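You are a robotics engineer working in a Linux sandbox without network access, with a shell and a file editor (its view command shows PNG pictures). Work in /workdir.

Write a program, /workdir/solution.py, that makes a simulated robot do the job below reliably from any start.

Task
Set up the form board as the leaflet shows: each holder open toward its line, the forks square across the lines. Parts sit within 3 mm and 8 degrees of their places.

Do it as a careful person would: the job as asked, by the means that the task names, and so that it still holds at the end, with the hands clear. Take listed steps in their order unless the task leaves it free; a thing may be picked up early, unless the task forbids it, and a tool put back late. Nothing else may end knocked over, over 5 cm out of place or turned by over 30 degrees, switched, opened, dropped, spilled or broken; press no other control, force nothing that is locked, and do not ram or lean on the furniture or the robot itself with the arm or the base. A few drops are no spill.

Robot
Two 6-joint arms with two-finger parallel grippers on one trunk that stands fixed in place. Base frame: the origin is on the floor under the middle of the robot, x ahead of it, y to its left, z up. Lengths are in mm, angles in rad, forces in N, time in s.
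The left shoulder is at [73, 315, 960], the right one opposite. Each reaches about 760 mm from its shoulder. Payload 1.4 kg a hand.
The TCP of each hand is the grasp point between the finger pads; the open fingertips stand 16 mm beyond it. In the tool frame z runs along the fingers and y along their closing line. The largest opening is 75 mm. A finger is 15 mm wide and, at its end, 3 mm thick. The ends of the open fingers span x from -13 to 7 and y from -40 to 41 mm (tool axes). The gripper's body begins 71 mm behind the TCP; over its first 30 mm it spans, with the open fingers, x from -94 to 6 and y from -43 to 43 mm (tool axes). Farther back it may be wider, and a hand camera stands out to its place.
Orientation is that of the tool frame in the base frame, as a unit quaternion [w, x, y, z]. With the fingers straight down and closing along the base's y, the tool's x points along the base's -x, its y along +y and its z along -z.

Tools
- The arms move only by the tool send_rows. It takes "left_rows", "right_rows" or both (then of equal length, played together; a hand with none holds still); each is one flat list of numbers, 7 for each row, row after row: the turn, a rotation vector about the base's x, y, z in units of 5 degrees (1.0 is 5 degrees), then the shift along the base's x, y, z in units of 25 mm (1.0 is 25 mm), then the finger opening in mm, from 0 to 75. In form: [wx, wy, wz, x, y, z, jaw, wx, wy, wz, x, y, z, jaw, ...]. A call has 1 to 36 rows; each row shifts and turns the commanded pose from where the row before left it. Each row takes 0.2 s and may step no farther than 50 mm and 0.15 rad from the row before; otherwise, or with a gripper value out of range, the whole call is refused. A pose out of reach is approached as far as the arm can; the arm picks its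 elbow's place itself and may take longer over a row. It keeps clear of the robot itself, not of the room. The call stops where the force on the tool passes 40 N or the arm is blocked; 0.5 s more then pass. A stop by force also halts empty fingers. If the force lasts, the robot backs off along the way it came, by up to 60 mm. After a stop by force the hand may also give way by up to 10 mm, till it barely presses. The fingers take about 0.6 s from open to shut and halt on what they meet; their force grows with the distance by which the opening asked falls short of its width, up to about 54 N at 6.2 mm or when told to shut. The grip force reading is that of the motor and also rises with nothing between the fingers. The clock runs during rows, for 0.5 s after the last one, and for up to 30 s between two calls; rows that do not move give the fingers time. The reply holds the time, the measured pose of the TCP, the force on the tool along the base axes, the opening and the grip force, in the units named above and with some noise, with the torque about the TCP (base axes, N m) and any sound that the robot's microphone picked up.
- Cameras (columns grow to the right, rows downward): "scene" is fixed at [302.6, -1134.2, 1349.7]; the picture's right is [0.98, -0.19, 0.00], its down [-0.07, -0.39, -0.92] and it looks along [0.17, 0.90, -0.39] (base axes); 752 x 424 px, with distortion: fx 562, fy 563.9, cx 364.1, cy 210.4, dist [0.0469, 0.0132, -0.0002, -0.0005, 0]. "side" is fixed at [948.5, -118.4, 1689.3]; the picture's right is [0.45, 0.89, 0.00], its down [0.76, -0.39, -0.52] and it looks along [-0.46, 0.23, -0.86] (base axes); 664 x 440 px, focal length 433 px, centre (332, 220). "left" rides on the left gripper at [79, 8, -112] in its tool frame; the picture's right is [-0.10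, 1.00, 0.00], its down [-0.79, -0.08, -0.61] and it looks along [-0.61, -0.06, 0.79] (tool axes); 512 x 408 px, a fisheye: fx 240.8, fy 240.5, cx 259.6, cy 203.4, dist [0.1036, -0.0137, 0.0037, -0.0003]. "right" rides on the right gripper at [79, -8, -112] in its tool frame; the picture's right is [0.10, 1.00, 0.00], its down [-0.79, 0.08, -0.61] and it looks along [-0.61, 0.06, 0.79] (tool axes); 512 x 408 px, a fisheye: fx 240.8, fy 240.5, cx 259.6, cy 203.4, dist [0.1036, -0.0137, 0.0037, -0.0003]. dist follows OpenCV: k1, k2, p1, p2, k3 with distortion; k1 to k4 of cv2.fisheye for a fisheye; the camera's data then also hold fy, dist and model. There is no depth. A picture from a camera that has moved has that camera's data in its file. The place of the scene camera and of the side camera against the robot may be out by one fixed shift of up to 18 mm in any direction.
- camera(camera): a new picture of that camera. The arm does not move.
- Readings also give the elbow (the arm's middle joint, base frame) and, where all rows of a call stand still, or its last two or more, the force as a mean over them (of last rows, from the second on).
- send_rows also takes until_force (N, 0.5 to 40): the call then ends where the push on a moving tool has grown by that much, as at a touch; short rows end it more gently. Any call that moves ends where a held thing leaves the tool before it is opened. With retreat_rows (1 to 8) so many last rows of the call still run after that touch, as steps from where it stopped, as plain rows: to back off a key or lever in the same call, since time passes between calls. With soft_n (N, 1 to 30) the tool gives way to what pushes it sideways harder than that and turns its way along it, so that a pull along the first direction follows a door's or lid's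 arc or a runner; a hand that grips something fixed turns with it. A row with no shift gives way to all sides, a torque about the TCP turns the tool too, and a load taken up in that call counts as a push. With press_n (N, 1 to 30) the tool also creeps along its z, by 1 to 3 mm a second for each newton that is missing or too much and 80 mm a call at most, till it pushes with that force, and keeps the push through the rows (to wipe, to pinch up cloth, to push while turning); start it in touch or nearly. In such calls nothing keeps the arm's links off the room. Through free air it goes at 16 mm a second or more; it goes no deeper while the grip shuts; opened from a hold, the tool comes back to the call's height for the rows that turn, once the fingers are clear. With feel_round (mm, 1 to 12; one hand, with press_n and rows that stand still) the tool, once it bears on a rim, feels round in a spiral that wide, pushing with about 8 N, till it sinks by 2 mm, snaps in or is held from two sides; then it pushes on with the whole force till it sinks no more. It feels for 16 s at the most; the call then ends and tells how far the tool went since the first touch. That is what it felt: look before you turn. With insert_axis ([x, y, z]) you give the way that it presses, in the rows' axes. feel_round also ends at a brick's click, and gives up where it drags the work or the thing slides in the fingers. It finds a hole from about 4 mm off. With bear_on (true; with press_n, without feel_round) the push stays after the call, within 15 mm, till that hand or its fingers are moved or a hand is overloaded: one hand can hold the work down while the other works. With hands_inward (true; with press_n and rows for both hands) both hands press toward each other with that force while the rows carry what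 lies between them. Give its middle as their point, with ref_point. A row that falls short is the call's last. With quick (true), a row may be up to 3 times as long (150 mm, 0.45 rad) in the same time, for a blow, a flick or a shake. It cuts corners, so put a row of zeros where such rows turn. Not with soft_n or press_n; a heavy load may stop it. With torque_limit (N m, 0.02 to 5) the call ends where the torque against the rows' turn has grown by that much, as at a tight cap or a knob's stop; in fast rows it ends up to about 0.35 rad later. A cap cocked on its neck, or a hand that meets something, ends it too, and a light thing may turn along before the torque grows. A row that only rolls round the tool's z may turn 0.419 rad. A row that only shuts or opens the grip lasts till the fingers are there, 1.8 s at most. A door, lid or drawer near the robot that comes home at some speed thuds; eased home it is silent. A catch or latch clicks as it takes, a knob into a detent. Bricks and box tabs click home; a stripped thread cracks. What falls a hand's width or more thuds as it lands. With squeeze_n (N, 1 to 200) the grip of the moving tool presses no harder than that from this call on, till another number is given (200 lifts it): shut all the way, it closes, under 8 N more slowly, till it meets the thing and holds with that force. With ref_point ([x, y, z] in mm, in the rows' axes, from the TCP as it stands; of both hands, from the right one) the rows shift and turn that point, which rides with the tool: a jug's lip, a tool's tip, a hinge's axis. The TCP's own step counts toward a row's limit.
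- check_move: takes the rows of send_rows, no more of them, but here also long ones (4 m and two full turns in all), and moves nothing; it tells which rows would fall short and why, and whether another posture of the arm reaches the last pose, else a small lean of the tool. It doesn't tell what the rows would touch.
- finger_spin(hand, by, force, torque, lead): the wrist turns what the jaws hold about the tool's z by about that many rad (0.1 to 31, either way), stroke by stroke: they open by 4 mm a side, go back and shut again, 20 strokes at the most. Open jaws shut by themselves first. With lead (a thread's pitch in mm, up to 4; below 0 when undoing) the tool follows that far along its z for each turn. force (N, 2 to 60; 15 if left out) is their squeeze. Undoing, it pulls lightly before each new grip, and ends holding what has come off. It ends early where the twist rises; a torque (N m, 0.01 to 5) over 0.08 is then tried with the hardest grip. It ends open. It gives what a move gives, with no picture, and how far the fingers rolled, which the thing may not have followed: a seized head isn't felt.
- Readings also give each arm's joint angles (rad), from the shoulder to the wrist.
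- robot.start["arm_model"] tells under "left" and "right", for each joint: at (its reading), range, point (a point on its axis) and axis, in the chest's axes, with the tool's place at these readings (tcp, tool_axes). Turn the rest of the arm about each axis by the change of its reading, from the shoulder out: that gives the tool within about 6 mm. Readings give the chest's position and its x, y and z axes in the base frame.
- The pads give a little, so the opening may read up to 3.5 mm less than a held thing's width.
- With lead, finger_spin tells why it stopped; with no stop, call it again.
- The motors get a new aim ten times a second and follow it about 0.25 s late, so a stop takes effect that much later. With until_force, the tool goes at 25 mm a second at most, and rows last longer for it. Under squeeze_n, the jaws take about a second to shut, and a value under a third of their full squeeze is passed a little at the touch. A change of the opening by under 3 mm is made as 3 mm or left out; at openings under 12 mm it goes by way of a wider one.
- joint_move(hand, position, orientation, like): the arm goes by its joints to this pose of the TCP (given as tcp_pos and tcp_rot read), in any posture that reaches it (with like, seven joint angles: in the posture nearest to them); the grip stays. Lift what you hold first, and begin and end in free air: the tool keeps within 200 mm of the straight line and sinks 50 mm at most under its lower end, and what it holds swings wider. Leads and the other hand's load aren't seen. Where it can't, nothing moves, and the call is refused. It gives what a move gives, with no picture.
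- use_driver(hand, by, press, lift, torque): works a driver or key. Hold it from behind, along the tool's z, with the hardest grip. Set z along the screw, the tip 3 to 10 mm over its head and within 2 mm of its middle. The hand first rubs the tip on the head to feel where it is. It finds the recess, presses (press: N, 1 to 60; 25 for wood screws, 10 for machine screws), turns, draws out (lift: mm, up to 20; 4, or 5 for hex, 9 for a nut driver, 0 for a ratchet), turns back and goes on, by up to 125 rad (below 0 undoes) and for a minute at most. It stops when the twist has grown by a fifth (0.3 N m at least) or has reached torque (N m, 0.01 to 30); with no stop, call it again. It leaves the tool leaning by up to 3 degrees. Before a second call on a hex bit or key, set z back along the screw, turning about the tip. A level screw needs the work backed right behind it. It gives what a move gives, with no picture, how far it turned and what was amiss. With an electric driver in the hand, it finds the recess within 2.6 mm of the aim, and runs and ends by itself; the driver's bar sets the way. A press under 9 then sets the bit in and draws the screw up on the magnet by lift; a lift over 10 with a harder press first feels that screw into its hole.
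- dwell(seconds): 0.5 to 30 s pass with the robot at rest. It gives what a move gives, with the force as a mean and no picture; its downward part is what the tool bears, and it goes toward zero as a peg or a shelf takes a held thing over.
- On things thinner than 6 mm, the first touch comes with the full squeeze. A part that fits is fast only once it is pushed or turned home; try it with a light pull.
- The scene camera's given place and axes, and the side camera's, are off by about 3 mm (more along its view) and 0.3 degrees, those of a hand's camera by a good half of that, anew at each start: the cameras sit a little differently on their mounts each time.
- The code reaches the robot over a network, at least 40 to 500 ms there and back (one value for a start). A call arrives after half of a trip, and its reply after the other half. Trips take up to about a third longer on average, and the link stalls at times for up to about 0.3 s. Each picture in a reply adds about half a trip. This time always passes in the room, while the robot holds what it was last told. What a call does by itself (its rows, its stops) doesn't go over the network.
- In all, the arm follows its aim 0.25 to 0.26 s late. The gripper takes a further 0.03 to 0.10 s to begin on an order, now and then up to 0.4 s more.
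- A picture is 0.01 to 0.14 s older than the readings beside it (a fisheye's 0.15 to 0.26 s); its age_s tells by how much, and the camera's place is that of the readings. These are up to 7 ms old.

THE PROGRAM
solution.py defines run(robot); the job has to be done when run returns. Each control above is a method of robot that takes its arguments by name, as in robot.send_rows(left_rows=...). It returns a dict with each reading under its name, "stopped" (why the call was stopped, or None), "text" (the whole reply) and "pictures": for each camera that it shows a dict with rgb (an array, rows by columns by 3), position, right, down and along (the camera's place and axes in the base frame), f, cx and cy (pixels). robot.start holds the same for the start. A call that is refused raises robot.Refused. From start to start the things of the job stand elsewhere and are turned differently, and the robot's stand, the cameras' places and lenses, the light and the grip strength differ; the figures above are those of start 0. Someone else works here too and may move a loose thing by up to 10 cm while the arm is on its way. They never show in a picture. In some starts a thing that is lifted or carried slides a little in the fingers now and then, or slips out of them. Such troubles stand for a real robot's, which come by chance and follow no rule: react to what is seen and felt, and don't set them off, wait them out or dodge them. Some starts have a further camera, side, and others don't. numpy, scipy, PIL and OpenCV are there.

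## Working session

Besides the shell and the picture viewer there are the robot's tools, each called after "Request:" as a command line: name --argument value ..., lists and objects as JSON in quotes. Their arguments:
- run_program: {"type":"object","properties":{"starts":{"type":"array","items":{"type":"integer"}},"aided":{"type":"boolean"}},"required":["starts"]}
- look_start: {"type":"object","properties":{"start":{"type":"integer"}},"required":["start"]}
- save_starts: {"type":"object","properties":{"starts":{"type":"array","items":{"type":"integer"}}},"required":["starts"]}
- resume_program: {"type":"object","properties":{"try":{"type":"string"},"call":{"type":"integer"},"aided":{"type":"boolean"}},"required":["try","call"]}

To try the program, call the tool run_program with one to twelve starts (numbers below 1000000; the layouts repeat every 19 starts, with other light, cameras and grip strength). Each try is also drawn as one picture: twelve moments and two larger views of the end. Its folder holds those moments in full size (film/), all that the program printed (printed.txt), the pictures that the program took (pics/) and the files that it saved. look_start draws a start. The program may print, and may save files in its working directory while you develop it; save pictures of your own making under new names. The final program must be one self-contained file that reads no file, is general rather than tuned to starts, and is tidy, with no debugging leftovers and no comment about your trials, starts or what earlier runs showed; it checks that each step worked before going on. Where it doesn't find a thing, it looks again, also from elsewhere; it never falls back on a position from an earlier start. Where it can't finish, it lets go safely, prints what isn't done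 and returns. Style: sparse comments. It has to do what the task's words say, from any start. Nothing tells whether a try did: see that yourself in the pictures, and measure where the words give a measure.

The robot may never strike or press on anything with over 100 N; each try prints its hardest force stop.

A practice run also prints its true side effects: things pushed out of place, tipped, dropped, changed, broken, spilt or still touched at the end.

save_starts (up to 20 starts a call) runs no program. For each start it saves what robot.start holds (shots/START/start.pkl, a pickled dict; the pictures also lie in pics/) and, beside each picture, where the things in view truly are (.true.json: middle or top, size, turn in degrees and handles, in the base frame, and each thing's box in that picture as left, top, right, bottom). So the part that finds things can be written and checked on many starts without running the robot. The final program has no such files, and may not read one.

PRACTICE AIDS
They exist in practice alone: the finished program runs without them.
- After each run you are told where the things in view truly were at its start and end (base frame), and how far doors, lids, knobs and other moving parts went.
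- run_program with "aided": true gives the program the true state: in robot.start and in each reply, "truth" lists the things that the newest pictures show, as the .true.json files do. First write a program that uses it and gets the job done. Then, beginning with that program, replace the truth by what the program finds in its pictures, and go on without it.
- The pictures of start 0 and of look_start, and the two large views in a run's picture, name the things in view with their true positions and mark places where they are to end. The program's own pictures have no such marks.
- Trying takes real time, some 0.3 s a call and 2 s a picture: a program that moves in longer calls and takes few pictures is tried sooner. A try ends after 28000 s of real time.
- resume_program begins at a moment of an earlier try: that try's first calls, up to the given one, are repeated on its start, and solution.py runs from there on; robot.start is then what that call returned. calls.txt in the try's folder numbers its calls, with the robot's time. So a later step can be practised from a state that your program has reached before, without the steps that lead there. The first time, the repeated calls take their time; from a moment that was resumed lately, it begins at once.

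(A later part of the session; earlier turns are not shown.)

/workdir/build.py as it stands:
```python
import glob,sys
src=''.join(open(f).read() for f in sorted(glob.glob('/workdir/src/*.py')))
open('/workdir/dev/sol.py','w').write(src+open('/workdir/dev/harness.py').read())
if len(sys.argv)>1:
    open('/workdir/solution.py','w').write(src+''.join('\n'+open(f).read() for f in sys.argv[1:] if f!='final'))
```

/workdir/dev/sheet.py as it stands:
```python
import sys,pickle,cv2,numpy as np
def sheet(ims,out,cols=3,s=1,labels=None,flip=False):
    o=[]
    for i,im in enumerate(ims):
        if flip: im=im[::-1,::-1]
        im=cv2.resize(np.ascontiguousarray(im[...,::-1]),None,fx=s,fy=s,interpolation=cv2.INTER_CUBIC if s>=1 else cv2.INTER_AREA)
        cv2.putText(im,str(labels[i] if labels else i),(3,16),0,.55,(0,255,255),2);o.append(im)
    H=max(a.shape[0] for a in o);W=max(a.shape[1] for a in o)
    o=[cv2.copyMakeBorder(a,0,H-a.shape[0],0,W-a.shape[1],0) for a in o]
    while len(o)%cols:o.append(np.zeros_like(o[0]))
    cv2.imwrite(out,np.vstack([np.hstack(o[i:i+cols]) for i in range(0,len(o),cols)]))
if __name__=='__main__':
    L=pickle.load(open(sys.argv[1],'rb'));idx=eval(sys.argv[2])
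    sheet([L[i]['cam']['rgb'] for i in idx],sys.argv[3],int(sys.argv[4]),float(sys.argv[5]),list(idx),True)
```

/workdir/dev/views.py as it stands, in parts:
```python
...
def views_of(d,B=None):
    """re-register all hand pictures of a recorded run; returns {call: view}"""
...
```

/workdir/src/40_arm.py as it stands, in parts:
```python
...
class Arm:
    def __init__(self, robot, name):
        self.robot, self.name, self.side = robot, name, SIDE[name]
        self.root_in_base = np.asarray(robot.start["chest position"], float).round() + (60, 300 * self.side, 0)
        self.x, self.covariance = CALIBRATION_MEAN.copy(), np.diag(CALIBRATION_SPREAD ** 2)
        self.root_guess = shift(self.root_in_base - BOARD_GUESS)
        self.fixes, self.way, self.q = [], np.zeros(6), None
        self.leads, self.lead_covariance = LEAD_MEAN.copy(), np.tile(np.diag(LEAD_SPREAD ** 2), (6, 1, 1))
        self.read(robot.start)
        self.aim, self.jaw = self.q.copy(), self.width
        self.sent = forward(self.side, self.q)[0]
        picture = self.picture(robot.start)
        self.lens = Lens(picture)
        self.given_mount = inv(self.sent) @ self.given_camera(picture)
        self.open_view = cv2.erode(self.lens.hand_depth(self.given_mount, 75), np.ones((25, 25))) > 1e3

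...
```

Request:
run_program --starts '[19,20,21,22,23,24,25]' --aided true

```text
start 19: the program crashed; ended at 88 s after 34 calls; force stops 0; side effects: none; picture: runs/010_start19/film.png
truly, at the start (base frame, mm): clip nest middle [317.0, 233.0, 762.0], turned 98.0 degrees; clip nest middle [558.0, 355.0, 762.0], turned 20.0 degrees; guide post middle [361.0, 567.0, 776.0], turned 36.0 degrees; guide post middle [328.0, 132.0, 776.0], turned -19.0 degrees; guide post middle [677.0, 540.0, 776.0], turned 107.0 degrees; guide post middle [332.0, 428.0, 776.0], turned 52.0 degrees; routing fork middle [535.0, 462.0, 783.0], turned -90.0 degrees; routing fork middle [535.0, 408.0, 783.0], turned -90.0 degrees; routing fork middle [585.0, 462.0, 783.0], turned -90.0 degrees; routing fork middle [585.0, 408.0, 783.0], turned -90.0 degrees; routing fork middle [635.0, 462.0, 783.0], turned -90.0 degrees; connector holder middle [489.0, -338.0, 762.0], turned -26.0 degrees; connector holder middle [584.0, -333.0, 762.0], turned 29.0 degrees; connector holder middle [662.0, -291.0, 762.0], turned 150.0 degrees; connector holder middle [316.0, -229.0, 758.0], turned -95.0 degrees
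truly, at the end (base frame, mm): clip nest middle [317.0, 233.0, 762.0], turned 98.0 degrees; clip nest middle [558.0, 355.0, 762.0], turned 20.0 degrees; guide post middle [361.0, 567.0, 776.0], turned 36.0 degrees; guide post middle [328.0, 132.0, 776.0], turned -19.0 degrees; guide post middle [677.0, 540.0, 776.0], turned 107.0 degrees; guide post middle [332.0, 428.0, 776.0], turned 52.0 degrees; routing fork middle [535.0, 462.0, 783.0], turned -90.0 degrees; routing fork middle [535.0, 408.0, 783.0], turned -90.0 degrees; routing fork middle [585.0, 462.0, 783.0], turned -90.0 degrees; routing fork middle [585.0, 408.0, 783.0], turned -90.0 degrees; routing fork middle [635.0, 462.0, 783.0], turned -90.0 degrees; connector holder middle [489.0, -338.0, 762.0], turned -26.0 degrees; connector holder middle [584.0, -333.0, 762.0], turned 29.0 degrees; connector holder middle [662.0, -291.0, 762.0], turned 150.0 degrees; connector holder middle [316.0, -229.0, 758.0], turned -95.0 degrees; form board leaflet middle [820.0, 31.0, 873.0], turned -84.0 degrees
Traceback (most recent call last):
  File "solution.py", line 1080, in run
    print('views',[(v.arm.name[0],int(v.fix.marks),round(v.fix.share,1)) for v in w.views],'clock',robot.last['clock'],'cpu',_time.process_time()-t)
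                                                                                                   ~~~~~~~~~~^^^^^^^^^
KeyError: 'clock'

start 20: the program crashed; ended at 86 s after 34 calls; force stops 0; side effects: none; picture: runs/010_start20/film.png
truly, at the start (base frame, mm): clip nest middle [386.0, 362.0, 762.0], turned -42.0 degrees; clip nest middle [467.0, 330.0, 762.0], turned -110.0 degrees; guide post middle [233.0, 186.0, 776.0], turned 87.0 degrees; guide post middle [707.0, 108.0, 776.0], turned -157.0 degrees; guide post middle [617.0, 113.0, 776.0], turned -49.0 degrees; guide post middle [614.0, 166.0, 776.0], turned 83.0 degrees; routing fork middle [435.0, 262.0, 783.0], turned -90.0 degrees; routing fork middle [435.0, 208.0, 783.0], turned -90.0 degrees; routing fork middle [485.0, 262.0, 783.0], turned -90.0 degrees; routing fork middle [485.0, 208.0, 783.0], turned -90.0 degrees; routing fork middle [535.0, 262.0, 783.0], turned -90.0 degrees; connector holder middle [257.0, -538.0, 762.0], turned -3.0 degrees; connector holder middle [244.0, -375.0, 762.0], turned 107.0 degrees; connector holder middle [583.0, -301.0, 763.0], turned 126.0 degrees; connector holder middle [340.0, -489.0, 758.0], turned 107.0 degrees
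truly, at the end (base frame, mm): clip nest middle [386.0, 362.0, 762.0], turned -42.0 degrees; clip nest middle [467.0, 330.0, 762.0], turned -110.0 degrees; guide post middle [233.0, 186.0, 776.0], turned 87.0 degrees; guide post middle [707.0, 108.0, 776.0], turned -157.0 degrees; guide post middle [617.0, 113.0, 776.0], turned -49.0 degrees; guide post middle [614.0, 166.0, 776.0], turned 83.0 degrees; routing fork middle [435.0, 262.0, 783.0], turned -90.0 degrees; routing fork middle [435.0, 208.0, 783.0], turned -90.0 degrees; routing fork middle [485.0, 262.0, 783.0], turned -90.0 degrees; routing fork middle [485.0, 208.0, 783.0], turned -90.0 degrees; routing fork middle [535.0, 262.0, 783.0], turned -90.0 degrees; connector holder middle [257.0, -538.0, 762.0], turned -3.0 degrees; connector holder middle [244.0, -375.0, 762.0], turned 107.0 degrees; connector holder middle [583.0, -301.0, 763.0], turned 126.0 degrees; connector holder middle [340.0, -489.0, 758.0], turned 107.0 degrees; harness clip middle [729.0, -645.0, 752.0], turned -20.0 degrees
Traceback (most recent call last):
  File "solution.py", line 1080, in run
    print('views',[(v.arm.name[0],int(v.fix.marks),round(v.fix.share,1)) for v in w.views],'clock',robot.last['clock'],'cpu',_time.process_time()-t)
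                                                                                                   ~~~~~~~~~~^^^^^^^^^
KeyError: 'clock'

start 21: the program crashed; ended at 83 s after 36 calls; force stops 0; side effects: none; picture: runs/010_start21/film.png
truly, at the start (base frame, mm): clip nest middle [353.0, 472.0, 762.0], turned 175.0 degrees; clip nest middle [556.0, 443.0, 762.0], turned 14.0 degrees; guide post middle [506.0, 273.0, 760.0], turned -172.0 degrees; guide post middle [476.0, 443.0, 777.0], turned -26.0 degrees; guide post middle [600.0, 273.0, 760.0], turned -90.0 degrees; guide post middle [280.0, 149.0, 776.0], turned 86.0 degrees; routing fork middle [485.0, 362.0, 783.0], turned -90.0 degrees; routing fork middle [485.0, 308.0, 783.0], turned -90.0 degrees; routing fork middle [535.0, 362.0, 783.0], turned -90.0 degrees; routing fork middle [535.0, 308.0, 783.0], turned -96.0 degrees; routing fork middle [585.0, 362.0, 783.0], turned -90.0 degrees; connector holder middle [446.0, -455.0, 762.0], turned 104.0 degrees; connector holder middle [279.0, -246.0, 758.0], turned 58.0 degrees; connector holder middle [630.0, -314.0, 758.0], turned -96.0 degrees; connector holder middle [287.0, -360.0, 762.0], turned 123.0 degrees
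truly, at the end (base frame, mm): clip nest middle [353.0, 472.0, 762.0], turned 175.0 degrees; clip nest middle [556.0, 443.0, 762.0], turned 14.0 degrees; guide post middle [506.0, 273.0, 760.0], turned -172.0 degrees; guide post middle [476.0, 443.0, 777.0], turned -26.0 degrees; guide post middle [600.0, 273.0, 760.0], turned -90.0 degrees; guide post middle [280.0, 149.0, 776.0], turned 86.0 degrees; routing fork middle [485.0, 362.0, 783.0], turned -90.0 degrees; routing fork middle [485.0, 308.0, 783.0], turned -90.0 degrees; routing fork middle [535.0, 362.0, 783.0], turned -90.0 degrees; routing fork middle [535.0, 308.0, 783.0], turned -96.0 degrees; routing fork middle [585.0, 362.0, 783.0], turned -90.0 degrees; connector holder middle [446.0, -455.0, 762.0], turned 104.0 degrees; connector holder middle [279.0, -246.0, 758.0], turned 58.0 degrees; connector holder middle [630.0, -314.0, 758.0], turned -96.0 degrees; connector holder middle [287.0, -360.0, 762.0], turned 123.0 degrees
Traceback (most recent call last):
  File "solution.py", line 1080, in run
    print('views',[(v.arm.name[0],int(v.fix.marks),round(v.fix.share,1)) for v in w.views],'clock',robot.last['clock'],'cpu',_time.process_time()-t)
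                                                                                                   ~~~~~~~~~~^^^^^^^^^
KeyError: 'clock'

start 22: the program crashed; ended at 2 s after 1 calls; force stops 0; side effects: none; picture: runs/010_start22/film.png
truly, at the start (base frame, mm): clip nest middle [714.0, 158.0, 762.0], turned 51.0 degrees; clip nest middle [744.0, 338.0, 762.0], turned -105.0 degrees; guide post middle [279.0, 144.0, 776.0], turned 62.0 degrees; guide post middle [351.0, 450.0, 777.0], turned 137.0 degrees; guide post middle [670.0, 231.0, 776.0], turned -15.0 degrees; guide post middle [444.0, 223.0, 760.0], turned -23.0 degrees; routing fork middle [485.0, 312.0, 783.0], turned -90.0 degrees; routing fork middle [485.0, 258.0, 783.0], turned -90.0 degrees; routing fork middle [535.0, 312.0, 783.0], turned -90.0 degrees; routing fork middle [535.0, 258.0, 783.0], turned -90.0 degrees; routing fork middle [585.0, 312.0, 783.0], turned -90.0 degrees; connector holder middle [477.0, -308.0, 758.0], turned -1.0 degrees; connector holder middle [301.0, -313.0, 758.0], turned -172.0 degrees; connector holder middle [288.0, -448.0, 762.0], turned 60.0 degrees; connector holder middle [377.0, -491.0, 762.0], turned -26.0 degrees
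truly, at the end (base frame, mm): clip nest middle [714.0, 158.0, 762.0], turned 51.0 degrees; clip nest middle [744.0, 338.0, 762.0], turned -105.0 degrees; guide post middle [279.0, 144.0, 776.0], turned 62.0 degrees; guide post middle [351.0, 450.0, 777.0], turned 137.0 degrees; guide post middle [670.0, 231.0, 776.0], turned -15.0 degrees; guide post middle [444.0, 223.0, 760.0], turned -23.0 degrees; routing fork middle [485.0, 312.0, 783.0], turned -90.0 degrees; routing fork middle [485.0, 258.0, 783.0], turned -90.0 degrees; routing fork middle [535.0, 312.0, 783.0], turned -90.0 degrees; routing fork middle [535.0, 258.0, 783.0], turned -90.0 degrees; routing fork middle [585.0, 312.0, 783.0], turned -90.0 degrees; connector holder middle [477.0, -308.0, 758.0], turned -1.0 degrees; connector holder middle [301.0, -313.0, 758.0], turned -172.0 degrees; connector holder middle [288.0, -448.0, 762.0], turned 60.0 degrees; connector holder middle [377.0, -491.0, 762.0], turned -26.0 degrees
Traceback (most recent call last):
  File "solution.py", line 1079, in run
    w.survey(w.bench_points(),1.1,least=6)
    ~~~~~~~~^^^^^^^^^^^^^^^^^^^^^^^^^^^^^^
  File "solution.py", line 1025, in survey
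    view = self.go_and_look(arm, q, worth)
  File "solution.py", line 1009, in go_and_look
    if worth[k] > 0 and self.go(arm, q[k], jaw=75):
                        ~~~~~~~^^^^^^^^^^^^^^^^^^^
  File "solution.py", line 957, in go
    self.park(self.other(arm))
    ~~~~~~~~~^^^^^^^^^^^^^^^^^
  File "solution.py", line 968, in park
    arm.travel(stops)
    ~~~~~~~~~~^^^^^^^
  File "solution.py", line 808, in travel
    self.follow(self.paced(dense, speed), **options)
    ~~~~~~~~~~~^^^^^^^^^^^^^^^^^^^^^^^^^^^^^^^^^^^^^
  File "solution.py", line 768, in follow
    self.send(aims + aims[-1:] * rest, jaw, **options)
    ~~~~~~~~~^^^^^^^^^^^^^^^^^^^^^^^^^^^^^^^^^^^^^^^^^
  File "solution.py", line 753, in send
    reply = self.robot.send_rows(**{self.name + "_rows": np.ravel(rows[i:i + 36]).tolist()}, **options)
  File "solution.py", line 1050, in call
    r=getattr(s.robot,name)(**kw); s.put(name,kw,r); s.n+=1; s.last=r; return r
Refused: 75.1 is not a number from 0 to 75

start 23: the program crashed; ended at 93 s after 40 calls; force stops 0; side effects: none; picture: runs/010_start23/film.png
truly, at the start (base frame, mm): clip nest middle [645.0, 463.0, 762.0], turned -30.0 degrees; clip nest middle [293.0, 172.0, 762.0], turned -163.0 degrees; guide post middle [280.0, 530.0, 776.0], turned -45.0 degrees; guide post middle [273.0, 124.0, 776.0], turned 159.0 degrees; guide post middle [655.0, 232.0, 776.0], turned -88.0 degrees; guide post middle [272.0, 262.0, 776.0], turned -171.0 degrees; routing fork middle [485.0, 412.0, 783.0], turned -90.0 degrees; routing fork middle [485.0, 358.0, 783.0], turned -90.0 degrees; routing fork middle [535.0, 412.0, 783.0], turned -90.0 degrees; routing fork middle [535.0, 358.0, 783.0], turned -90.0 degrees; routing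 fork middle [585.0, 412.0, 783.0], turned -90.0 degrees; connector holder middle [320.0, -388.0, 762.0], turned -123.0 degrees; connector holder middle [447.0, -333.0, 764.0], turned 79.0 degrees; connector holder middle [691.0, -327.0, 762.0], turned 5.0 degrees; connector holder middle [525.0, -208.0, 758.0], turned 175.0 degrees
truly, at the end (base frame, mm): clip nest middle [645.0, 463.0, 762.0], turned -30.0 degrees; clip nest middle [293.0, 172.0, 762.0], turned -163.0 degrees; guide post middle [280.0, 530.0, 776.0], turned -45.0 degrees; guide post middle [273.0, 124.0, 776.0], turned 159.0 degrees; guide post middle [655.0, 232.0, 776.0], turned -88.0 degrees; guide post middle [272.0, 262.0, 776.0], turned -171.0 degrees; routing fork middle [485.0, 412.0, 783.0], turned -90.0 degrees; routing fork middle [485.0, 358.0, 783.0], turned -90.0 degrees; routing fork middle [535.0, 412.0, 783.0], turned -90.0 degrees; routing fork middle [535.0, 358.0, 783.0], turned -90.0 degrees; routing fork middle [585.0, 412.0, 783.0], turned -90.0 degrees; connector holder middle [320.0, -388.0, 762.0], turned -123.0 degrees; connector holder middle [447.0, -333.0, 764.0], turned 79.0 degrees; connector holder middle [691.0, -327.0, 762.0], turned 5.0 degrees; connector holder middle [525.0, -208.0, 758.0], turned 175.0 degrees; wire coil middle [820.0, 620.0, 753.0], turned 155.0 degrees
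Traceback (most recent call last):
  File "solution.py", line 1080, in run
    print('views',[(v.arm.name[0],int(v.fix.marks),round(v.fix.share,1)) for v in w.views],'clock',robot.last['clock'],'cpu',_time.process_time()-t)
                                                                                                   ~~~~~~~~~~^^^^^^^^^
KeyError: 'clock'

start 24: the program crashed; ended at 2 s after 1 calls; force stops 0; side effects: none; picture: runs/010_start24/film.png
truly, at the start (base frame, mm): clip nest middle [446.0, 217.0, 762.0], turned 139.0 degrees; clip nest middle [277.0, 188.0, 762.0], turned 82.0 degrees; guide post middle [449.0, 404.0, 776.0], turned -116.0 degrees; guide post middle [278.0, 130.0, 776.0], turned 178.0 degrees; guide post middle [622.0, 153.0, 776.0], turned -33.0 degrees; guide post middle [523.0, 202.0, 776.0], turned 108.0 degrees; routing fork middle [485.0, 312.0, 783.0], turned -90.0 degrees; routing fork middle [485.0, 258.0, 783.0], turned -90.0 degrees; routing fork middle [535.0, 312.0, 783.0], turned -90.0 degrees; routing fork middle [535.0, 258.0, 783.0], turned -90.0 degrees; routing fork middle [585.0, 312.0, 783.0], turned -90.0 degrees; connector holder middle [577.0, -318.0, 767.0], turned -113.0 degrees; connector holder middle [281.0, -291.0, 762.0], turned -67.0 degrees; connector holder middle [500.0, -484.0, 762.0], turned 106.0 degrees; connector holder middle [398.0, -499.0, 762.0], turned 161.0 degrees
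truly, at the end (base frame, mm): clip nest middle [446.0, 217.0, 762.0], turned 139.0 degrees; clip nest middle [277.0, 188.0, 762.0], turned 82.0 degrees; guide post middle [449.0, 404.0, 776.0], turned -116.0 degrees; guide post middle [278.0, 130.0, 776.0], turned 178.0 degrees; guide post middle [622.0, 153.0, 776.0], turned -33.0 degrees; guide post middle [523.0, 202.0, 776.0], turned 108.0 degrees; routing fork middle [485.0, 312.0, 783.0], turned -90.0 degrees; routing fork middle [485.0, 258.0, 783.0], turned -90.0 degrees; routing fork middle [535.0, 312.0, 783.0], turned -90.0 degrees; routing fork middle [535.0, 258.0, 783.0], turned -90.0 degrees; routing fork middle [585.0, 312.0, 783.0], turned -90.0 degrees; connector holder middle [577.0, -318.0, 767.0], turned -113.0 degrees; connector holder middle [281.0, -291.0, 762.0], turned -67.0 degrees; connector holder middle [500.0, -484.0, 762.0], turned 106.0 degrees; connector holder middle [398.0, -499.0, 762.0], turned 161.0 degrees
Traceback (most recent call last):
  File "solution.py", line 1079, in run
    w.survey(w.bench_points(),1.1,least=6)
    ~~~~~~~~^^^^^^^^^^^^^^^^^^^^^^^^^^^^^^
  File "solution.py", line 1025, in survey
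    view = self.go_and_look(arm, q, worth)
  File "solution.py", line 1009, in go_and_look
    if worth[k] > 0 and self.go(arm, q[k], jaw=75):
                        ~~~~~~~^^^^^^^^^^^^^^^^^^^
  File "solution.py", line 957, in go
    self.park(self.other(arm))
    ~~~~~~~~~^^^^^^^^^^^^^^^^^
  File "solution.py", line 968, in park
    arm.travel(stops)
    ~~~~~~~~~~^^^^^^^
  File "solution.py", line 808, in travel
    self.follow(self.paced(dense, speed), **options)
    ~~~~~~~~~~~^^^^^^^^^^^^^^^^^^^^^^^^^^^^^^^^^^^^^
  File "solution.py", line 768, in follow
    self.send(aims + aims[-1:] * rest, jaw, **options)
    ~~~~~~~~~^^^^^^^^^^^^^^^^^^^^^^^^^^^^^^^^^^^^^^^^^
  File "solution.py", line 753, in send
    reply = self.robot.send_rows(**{self.name + "_rows": np.ravel(rows[i:i + 36]).tolist()}, **options)
  File "solution.py", line 1050, in call
    r=getattr(s.robot,name)(**kw); s.put(name,kw,r); s.n+=1; s.last=r; return r
Refused: 75.1 is not a number from 0 to 75

start 25: the program crashed; ended at 85 s after 36 calls; force stops 0; side effects: none; picture: runs/010_start25/film.png
truly, at the start (base frame, mm): clip nest middle [483.0, 359.0, 762.0], turned 35.0 degrees; clip nest middle [315.0, 343.0, 762.0], turned 17.0 degrees; guide post middle [518.0, 155.0, 776.0], turned 127.0 degrees; guide post middle [627.0, 129.0, 776.0], turned 33.0 degrees; guide post middle [655.0, 229.0, 776.0], turned 3.0 degrees; guide post middle [398.0, 173.0, 760.0], turned 8.0 degrees; routing fork middle [485.0, 262.0, 783.0], turned -90.0 degrees; routing fork middle [485.0, 208.0, 783.0], turned -90.0 degrees; routing fork middle [535.0, 262.0, 783.0], turned -90.0 degrees; routing fork middle [535.0, 208.0, 783.0], turned -90.0 degrees; routing fork middle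 [585.0, 262.0, 783.0], turned -90.0 degrees; connector holder middle [635.0, -460.0, 762.0], turned 114.0 degrees; connector holder middle [470.0, -547.0, 762.0], turned -100.0 degrees; connector holder middle [555.0, -564.0, 762.0], turned 18.0 degrees; connector holder middle [567.0, -362.0, 768.0], turned 117.0 degrees
truly, at the end (base frame, mm): clip nest middle [483.0, 359.0, 762.0], turned 35.0 degrees; clip nest middle [315.0, 343.0, 762.0], turned 17.0 degrees; guide post middle [518.0, 155.0, 776.0], turned 127.0 degrees; guide post middle [627.0, 129.0, 776.0], turned 33.0 degrees; guide post middle [655.0, 229.0, 776.0], turned 3.0 degrees; guide post middle [398.0, 173.0, 760.0], turned 8.0 degrees; routing fork middle [485.0, 262.0, 783.0], turned -90.0 degrees; routing fork middle [485.0, 208.0, 783.0], turned -90.0 degrees; routing fork middle [535.0, 262.0, 783.0], turned -90.0 degrees; routing fork middle [535.0, 208.0, 783.0], turned -90.0 degrees; routing fork middle [585.0, 262.0, 783.0], turned -90.0 degrees; connector holder middle [635.0, -460.0, 762.0], turned 114.0 degrees; connector holder middle [470.0, -547.0, 762.0], turned -100.0 degrees; connector holder middle [555.0, -564.0, 762.0], turned 18.0 degrees; connector holder middle [567.0, -362.0, 768.0], turned 117.0 degrees
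Traceback (most recent call last):
  File "solution.py", line 1080, in run
    print('views',[(v.arm.name[0],int(v.fix.marks),round(v.fix.share,1)) for v in w.views],'clock',robot.last['clock'],'cpu',_time.process_time()-t)
                                                                                                   ~~~~~~~~~~^^^^^^^^^
KeyError: 'clock'
```

```bash
cd /workdir && cat /tmp/mem.txt; sed -i 's/self.aim, self.jaw = self.q.copy(), self.width/self.aim, self.jaw = self.q.copy(), min(self.width, 75.0)/' src/40_arm.py && python3 build.py && cd dev && python3 -c "
from views import *
from sheet import sheet
V,A,C=views_of('../runs/010_start21')
print([(i,v.arm.name[0],int(v.fix.marks),round(v.fix.share,2),v.sure) for i,v in V.items()])
sheet([np.clip(v.rgb,0,255).astype(np.uint8)[::-1,::-1] for v in V.values()],'../v/s.png',5,.62,list(V))
"
```

```text
344 337 337 337 335 335 335 335 335 717 766 789 736 857 1176 1175 1207 1279 1332 1377 1002 788 797 817 580 361 350 349 [(0, 'r', 68, np.float64(0.93), True), (3, 'r', 98, np.float64(0.95), True), (5, 'r', 36, np.float64(0.98), True), (7, 'r', 63, np.float64(0.92), True), (9, 'r', 11, np.float64(0.99), True), (11, 'r', 65, np.float64(0.97), True), (13, 'r', 75, np.float64(0.94), True), (15, 'r', 51, np.float64(0.93), True), (17, 'r', 12, np.float64(0.96), True), (19, 'r', 78, np.float64(0.95), True), (22, 'l', 66, np.float64(0.78), True), (24, 'l', 71, np.float64(0.8), True), (26, 'l', 17, np.float64(0.64), True), (28, 'l', 16, np.float64(0.66), True), (30, 'l', 7, np.float64(0.45), True), (32, 'l', 0, np.float64(0.0), True), (34, 'l', 7, np.float64(0.4), True), (36, 'l', 41, np.float64(0.75), True)]
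```

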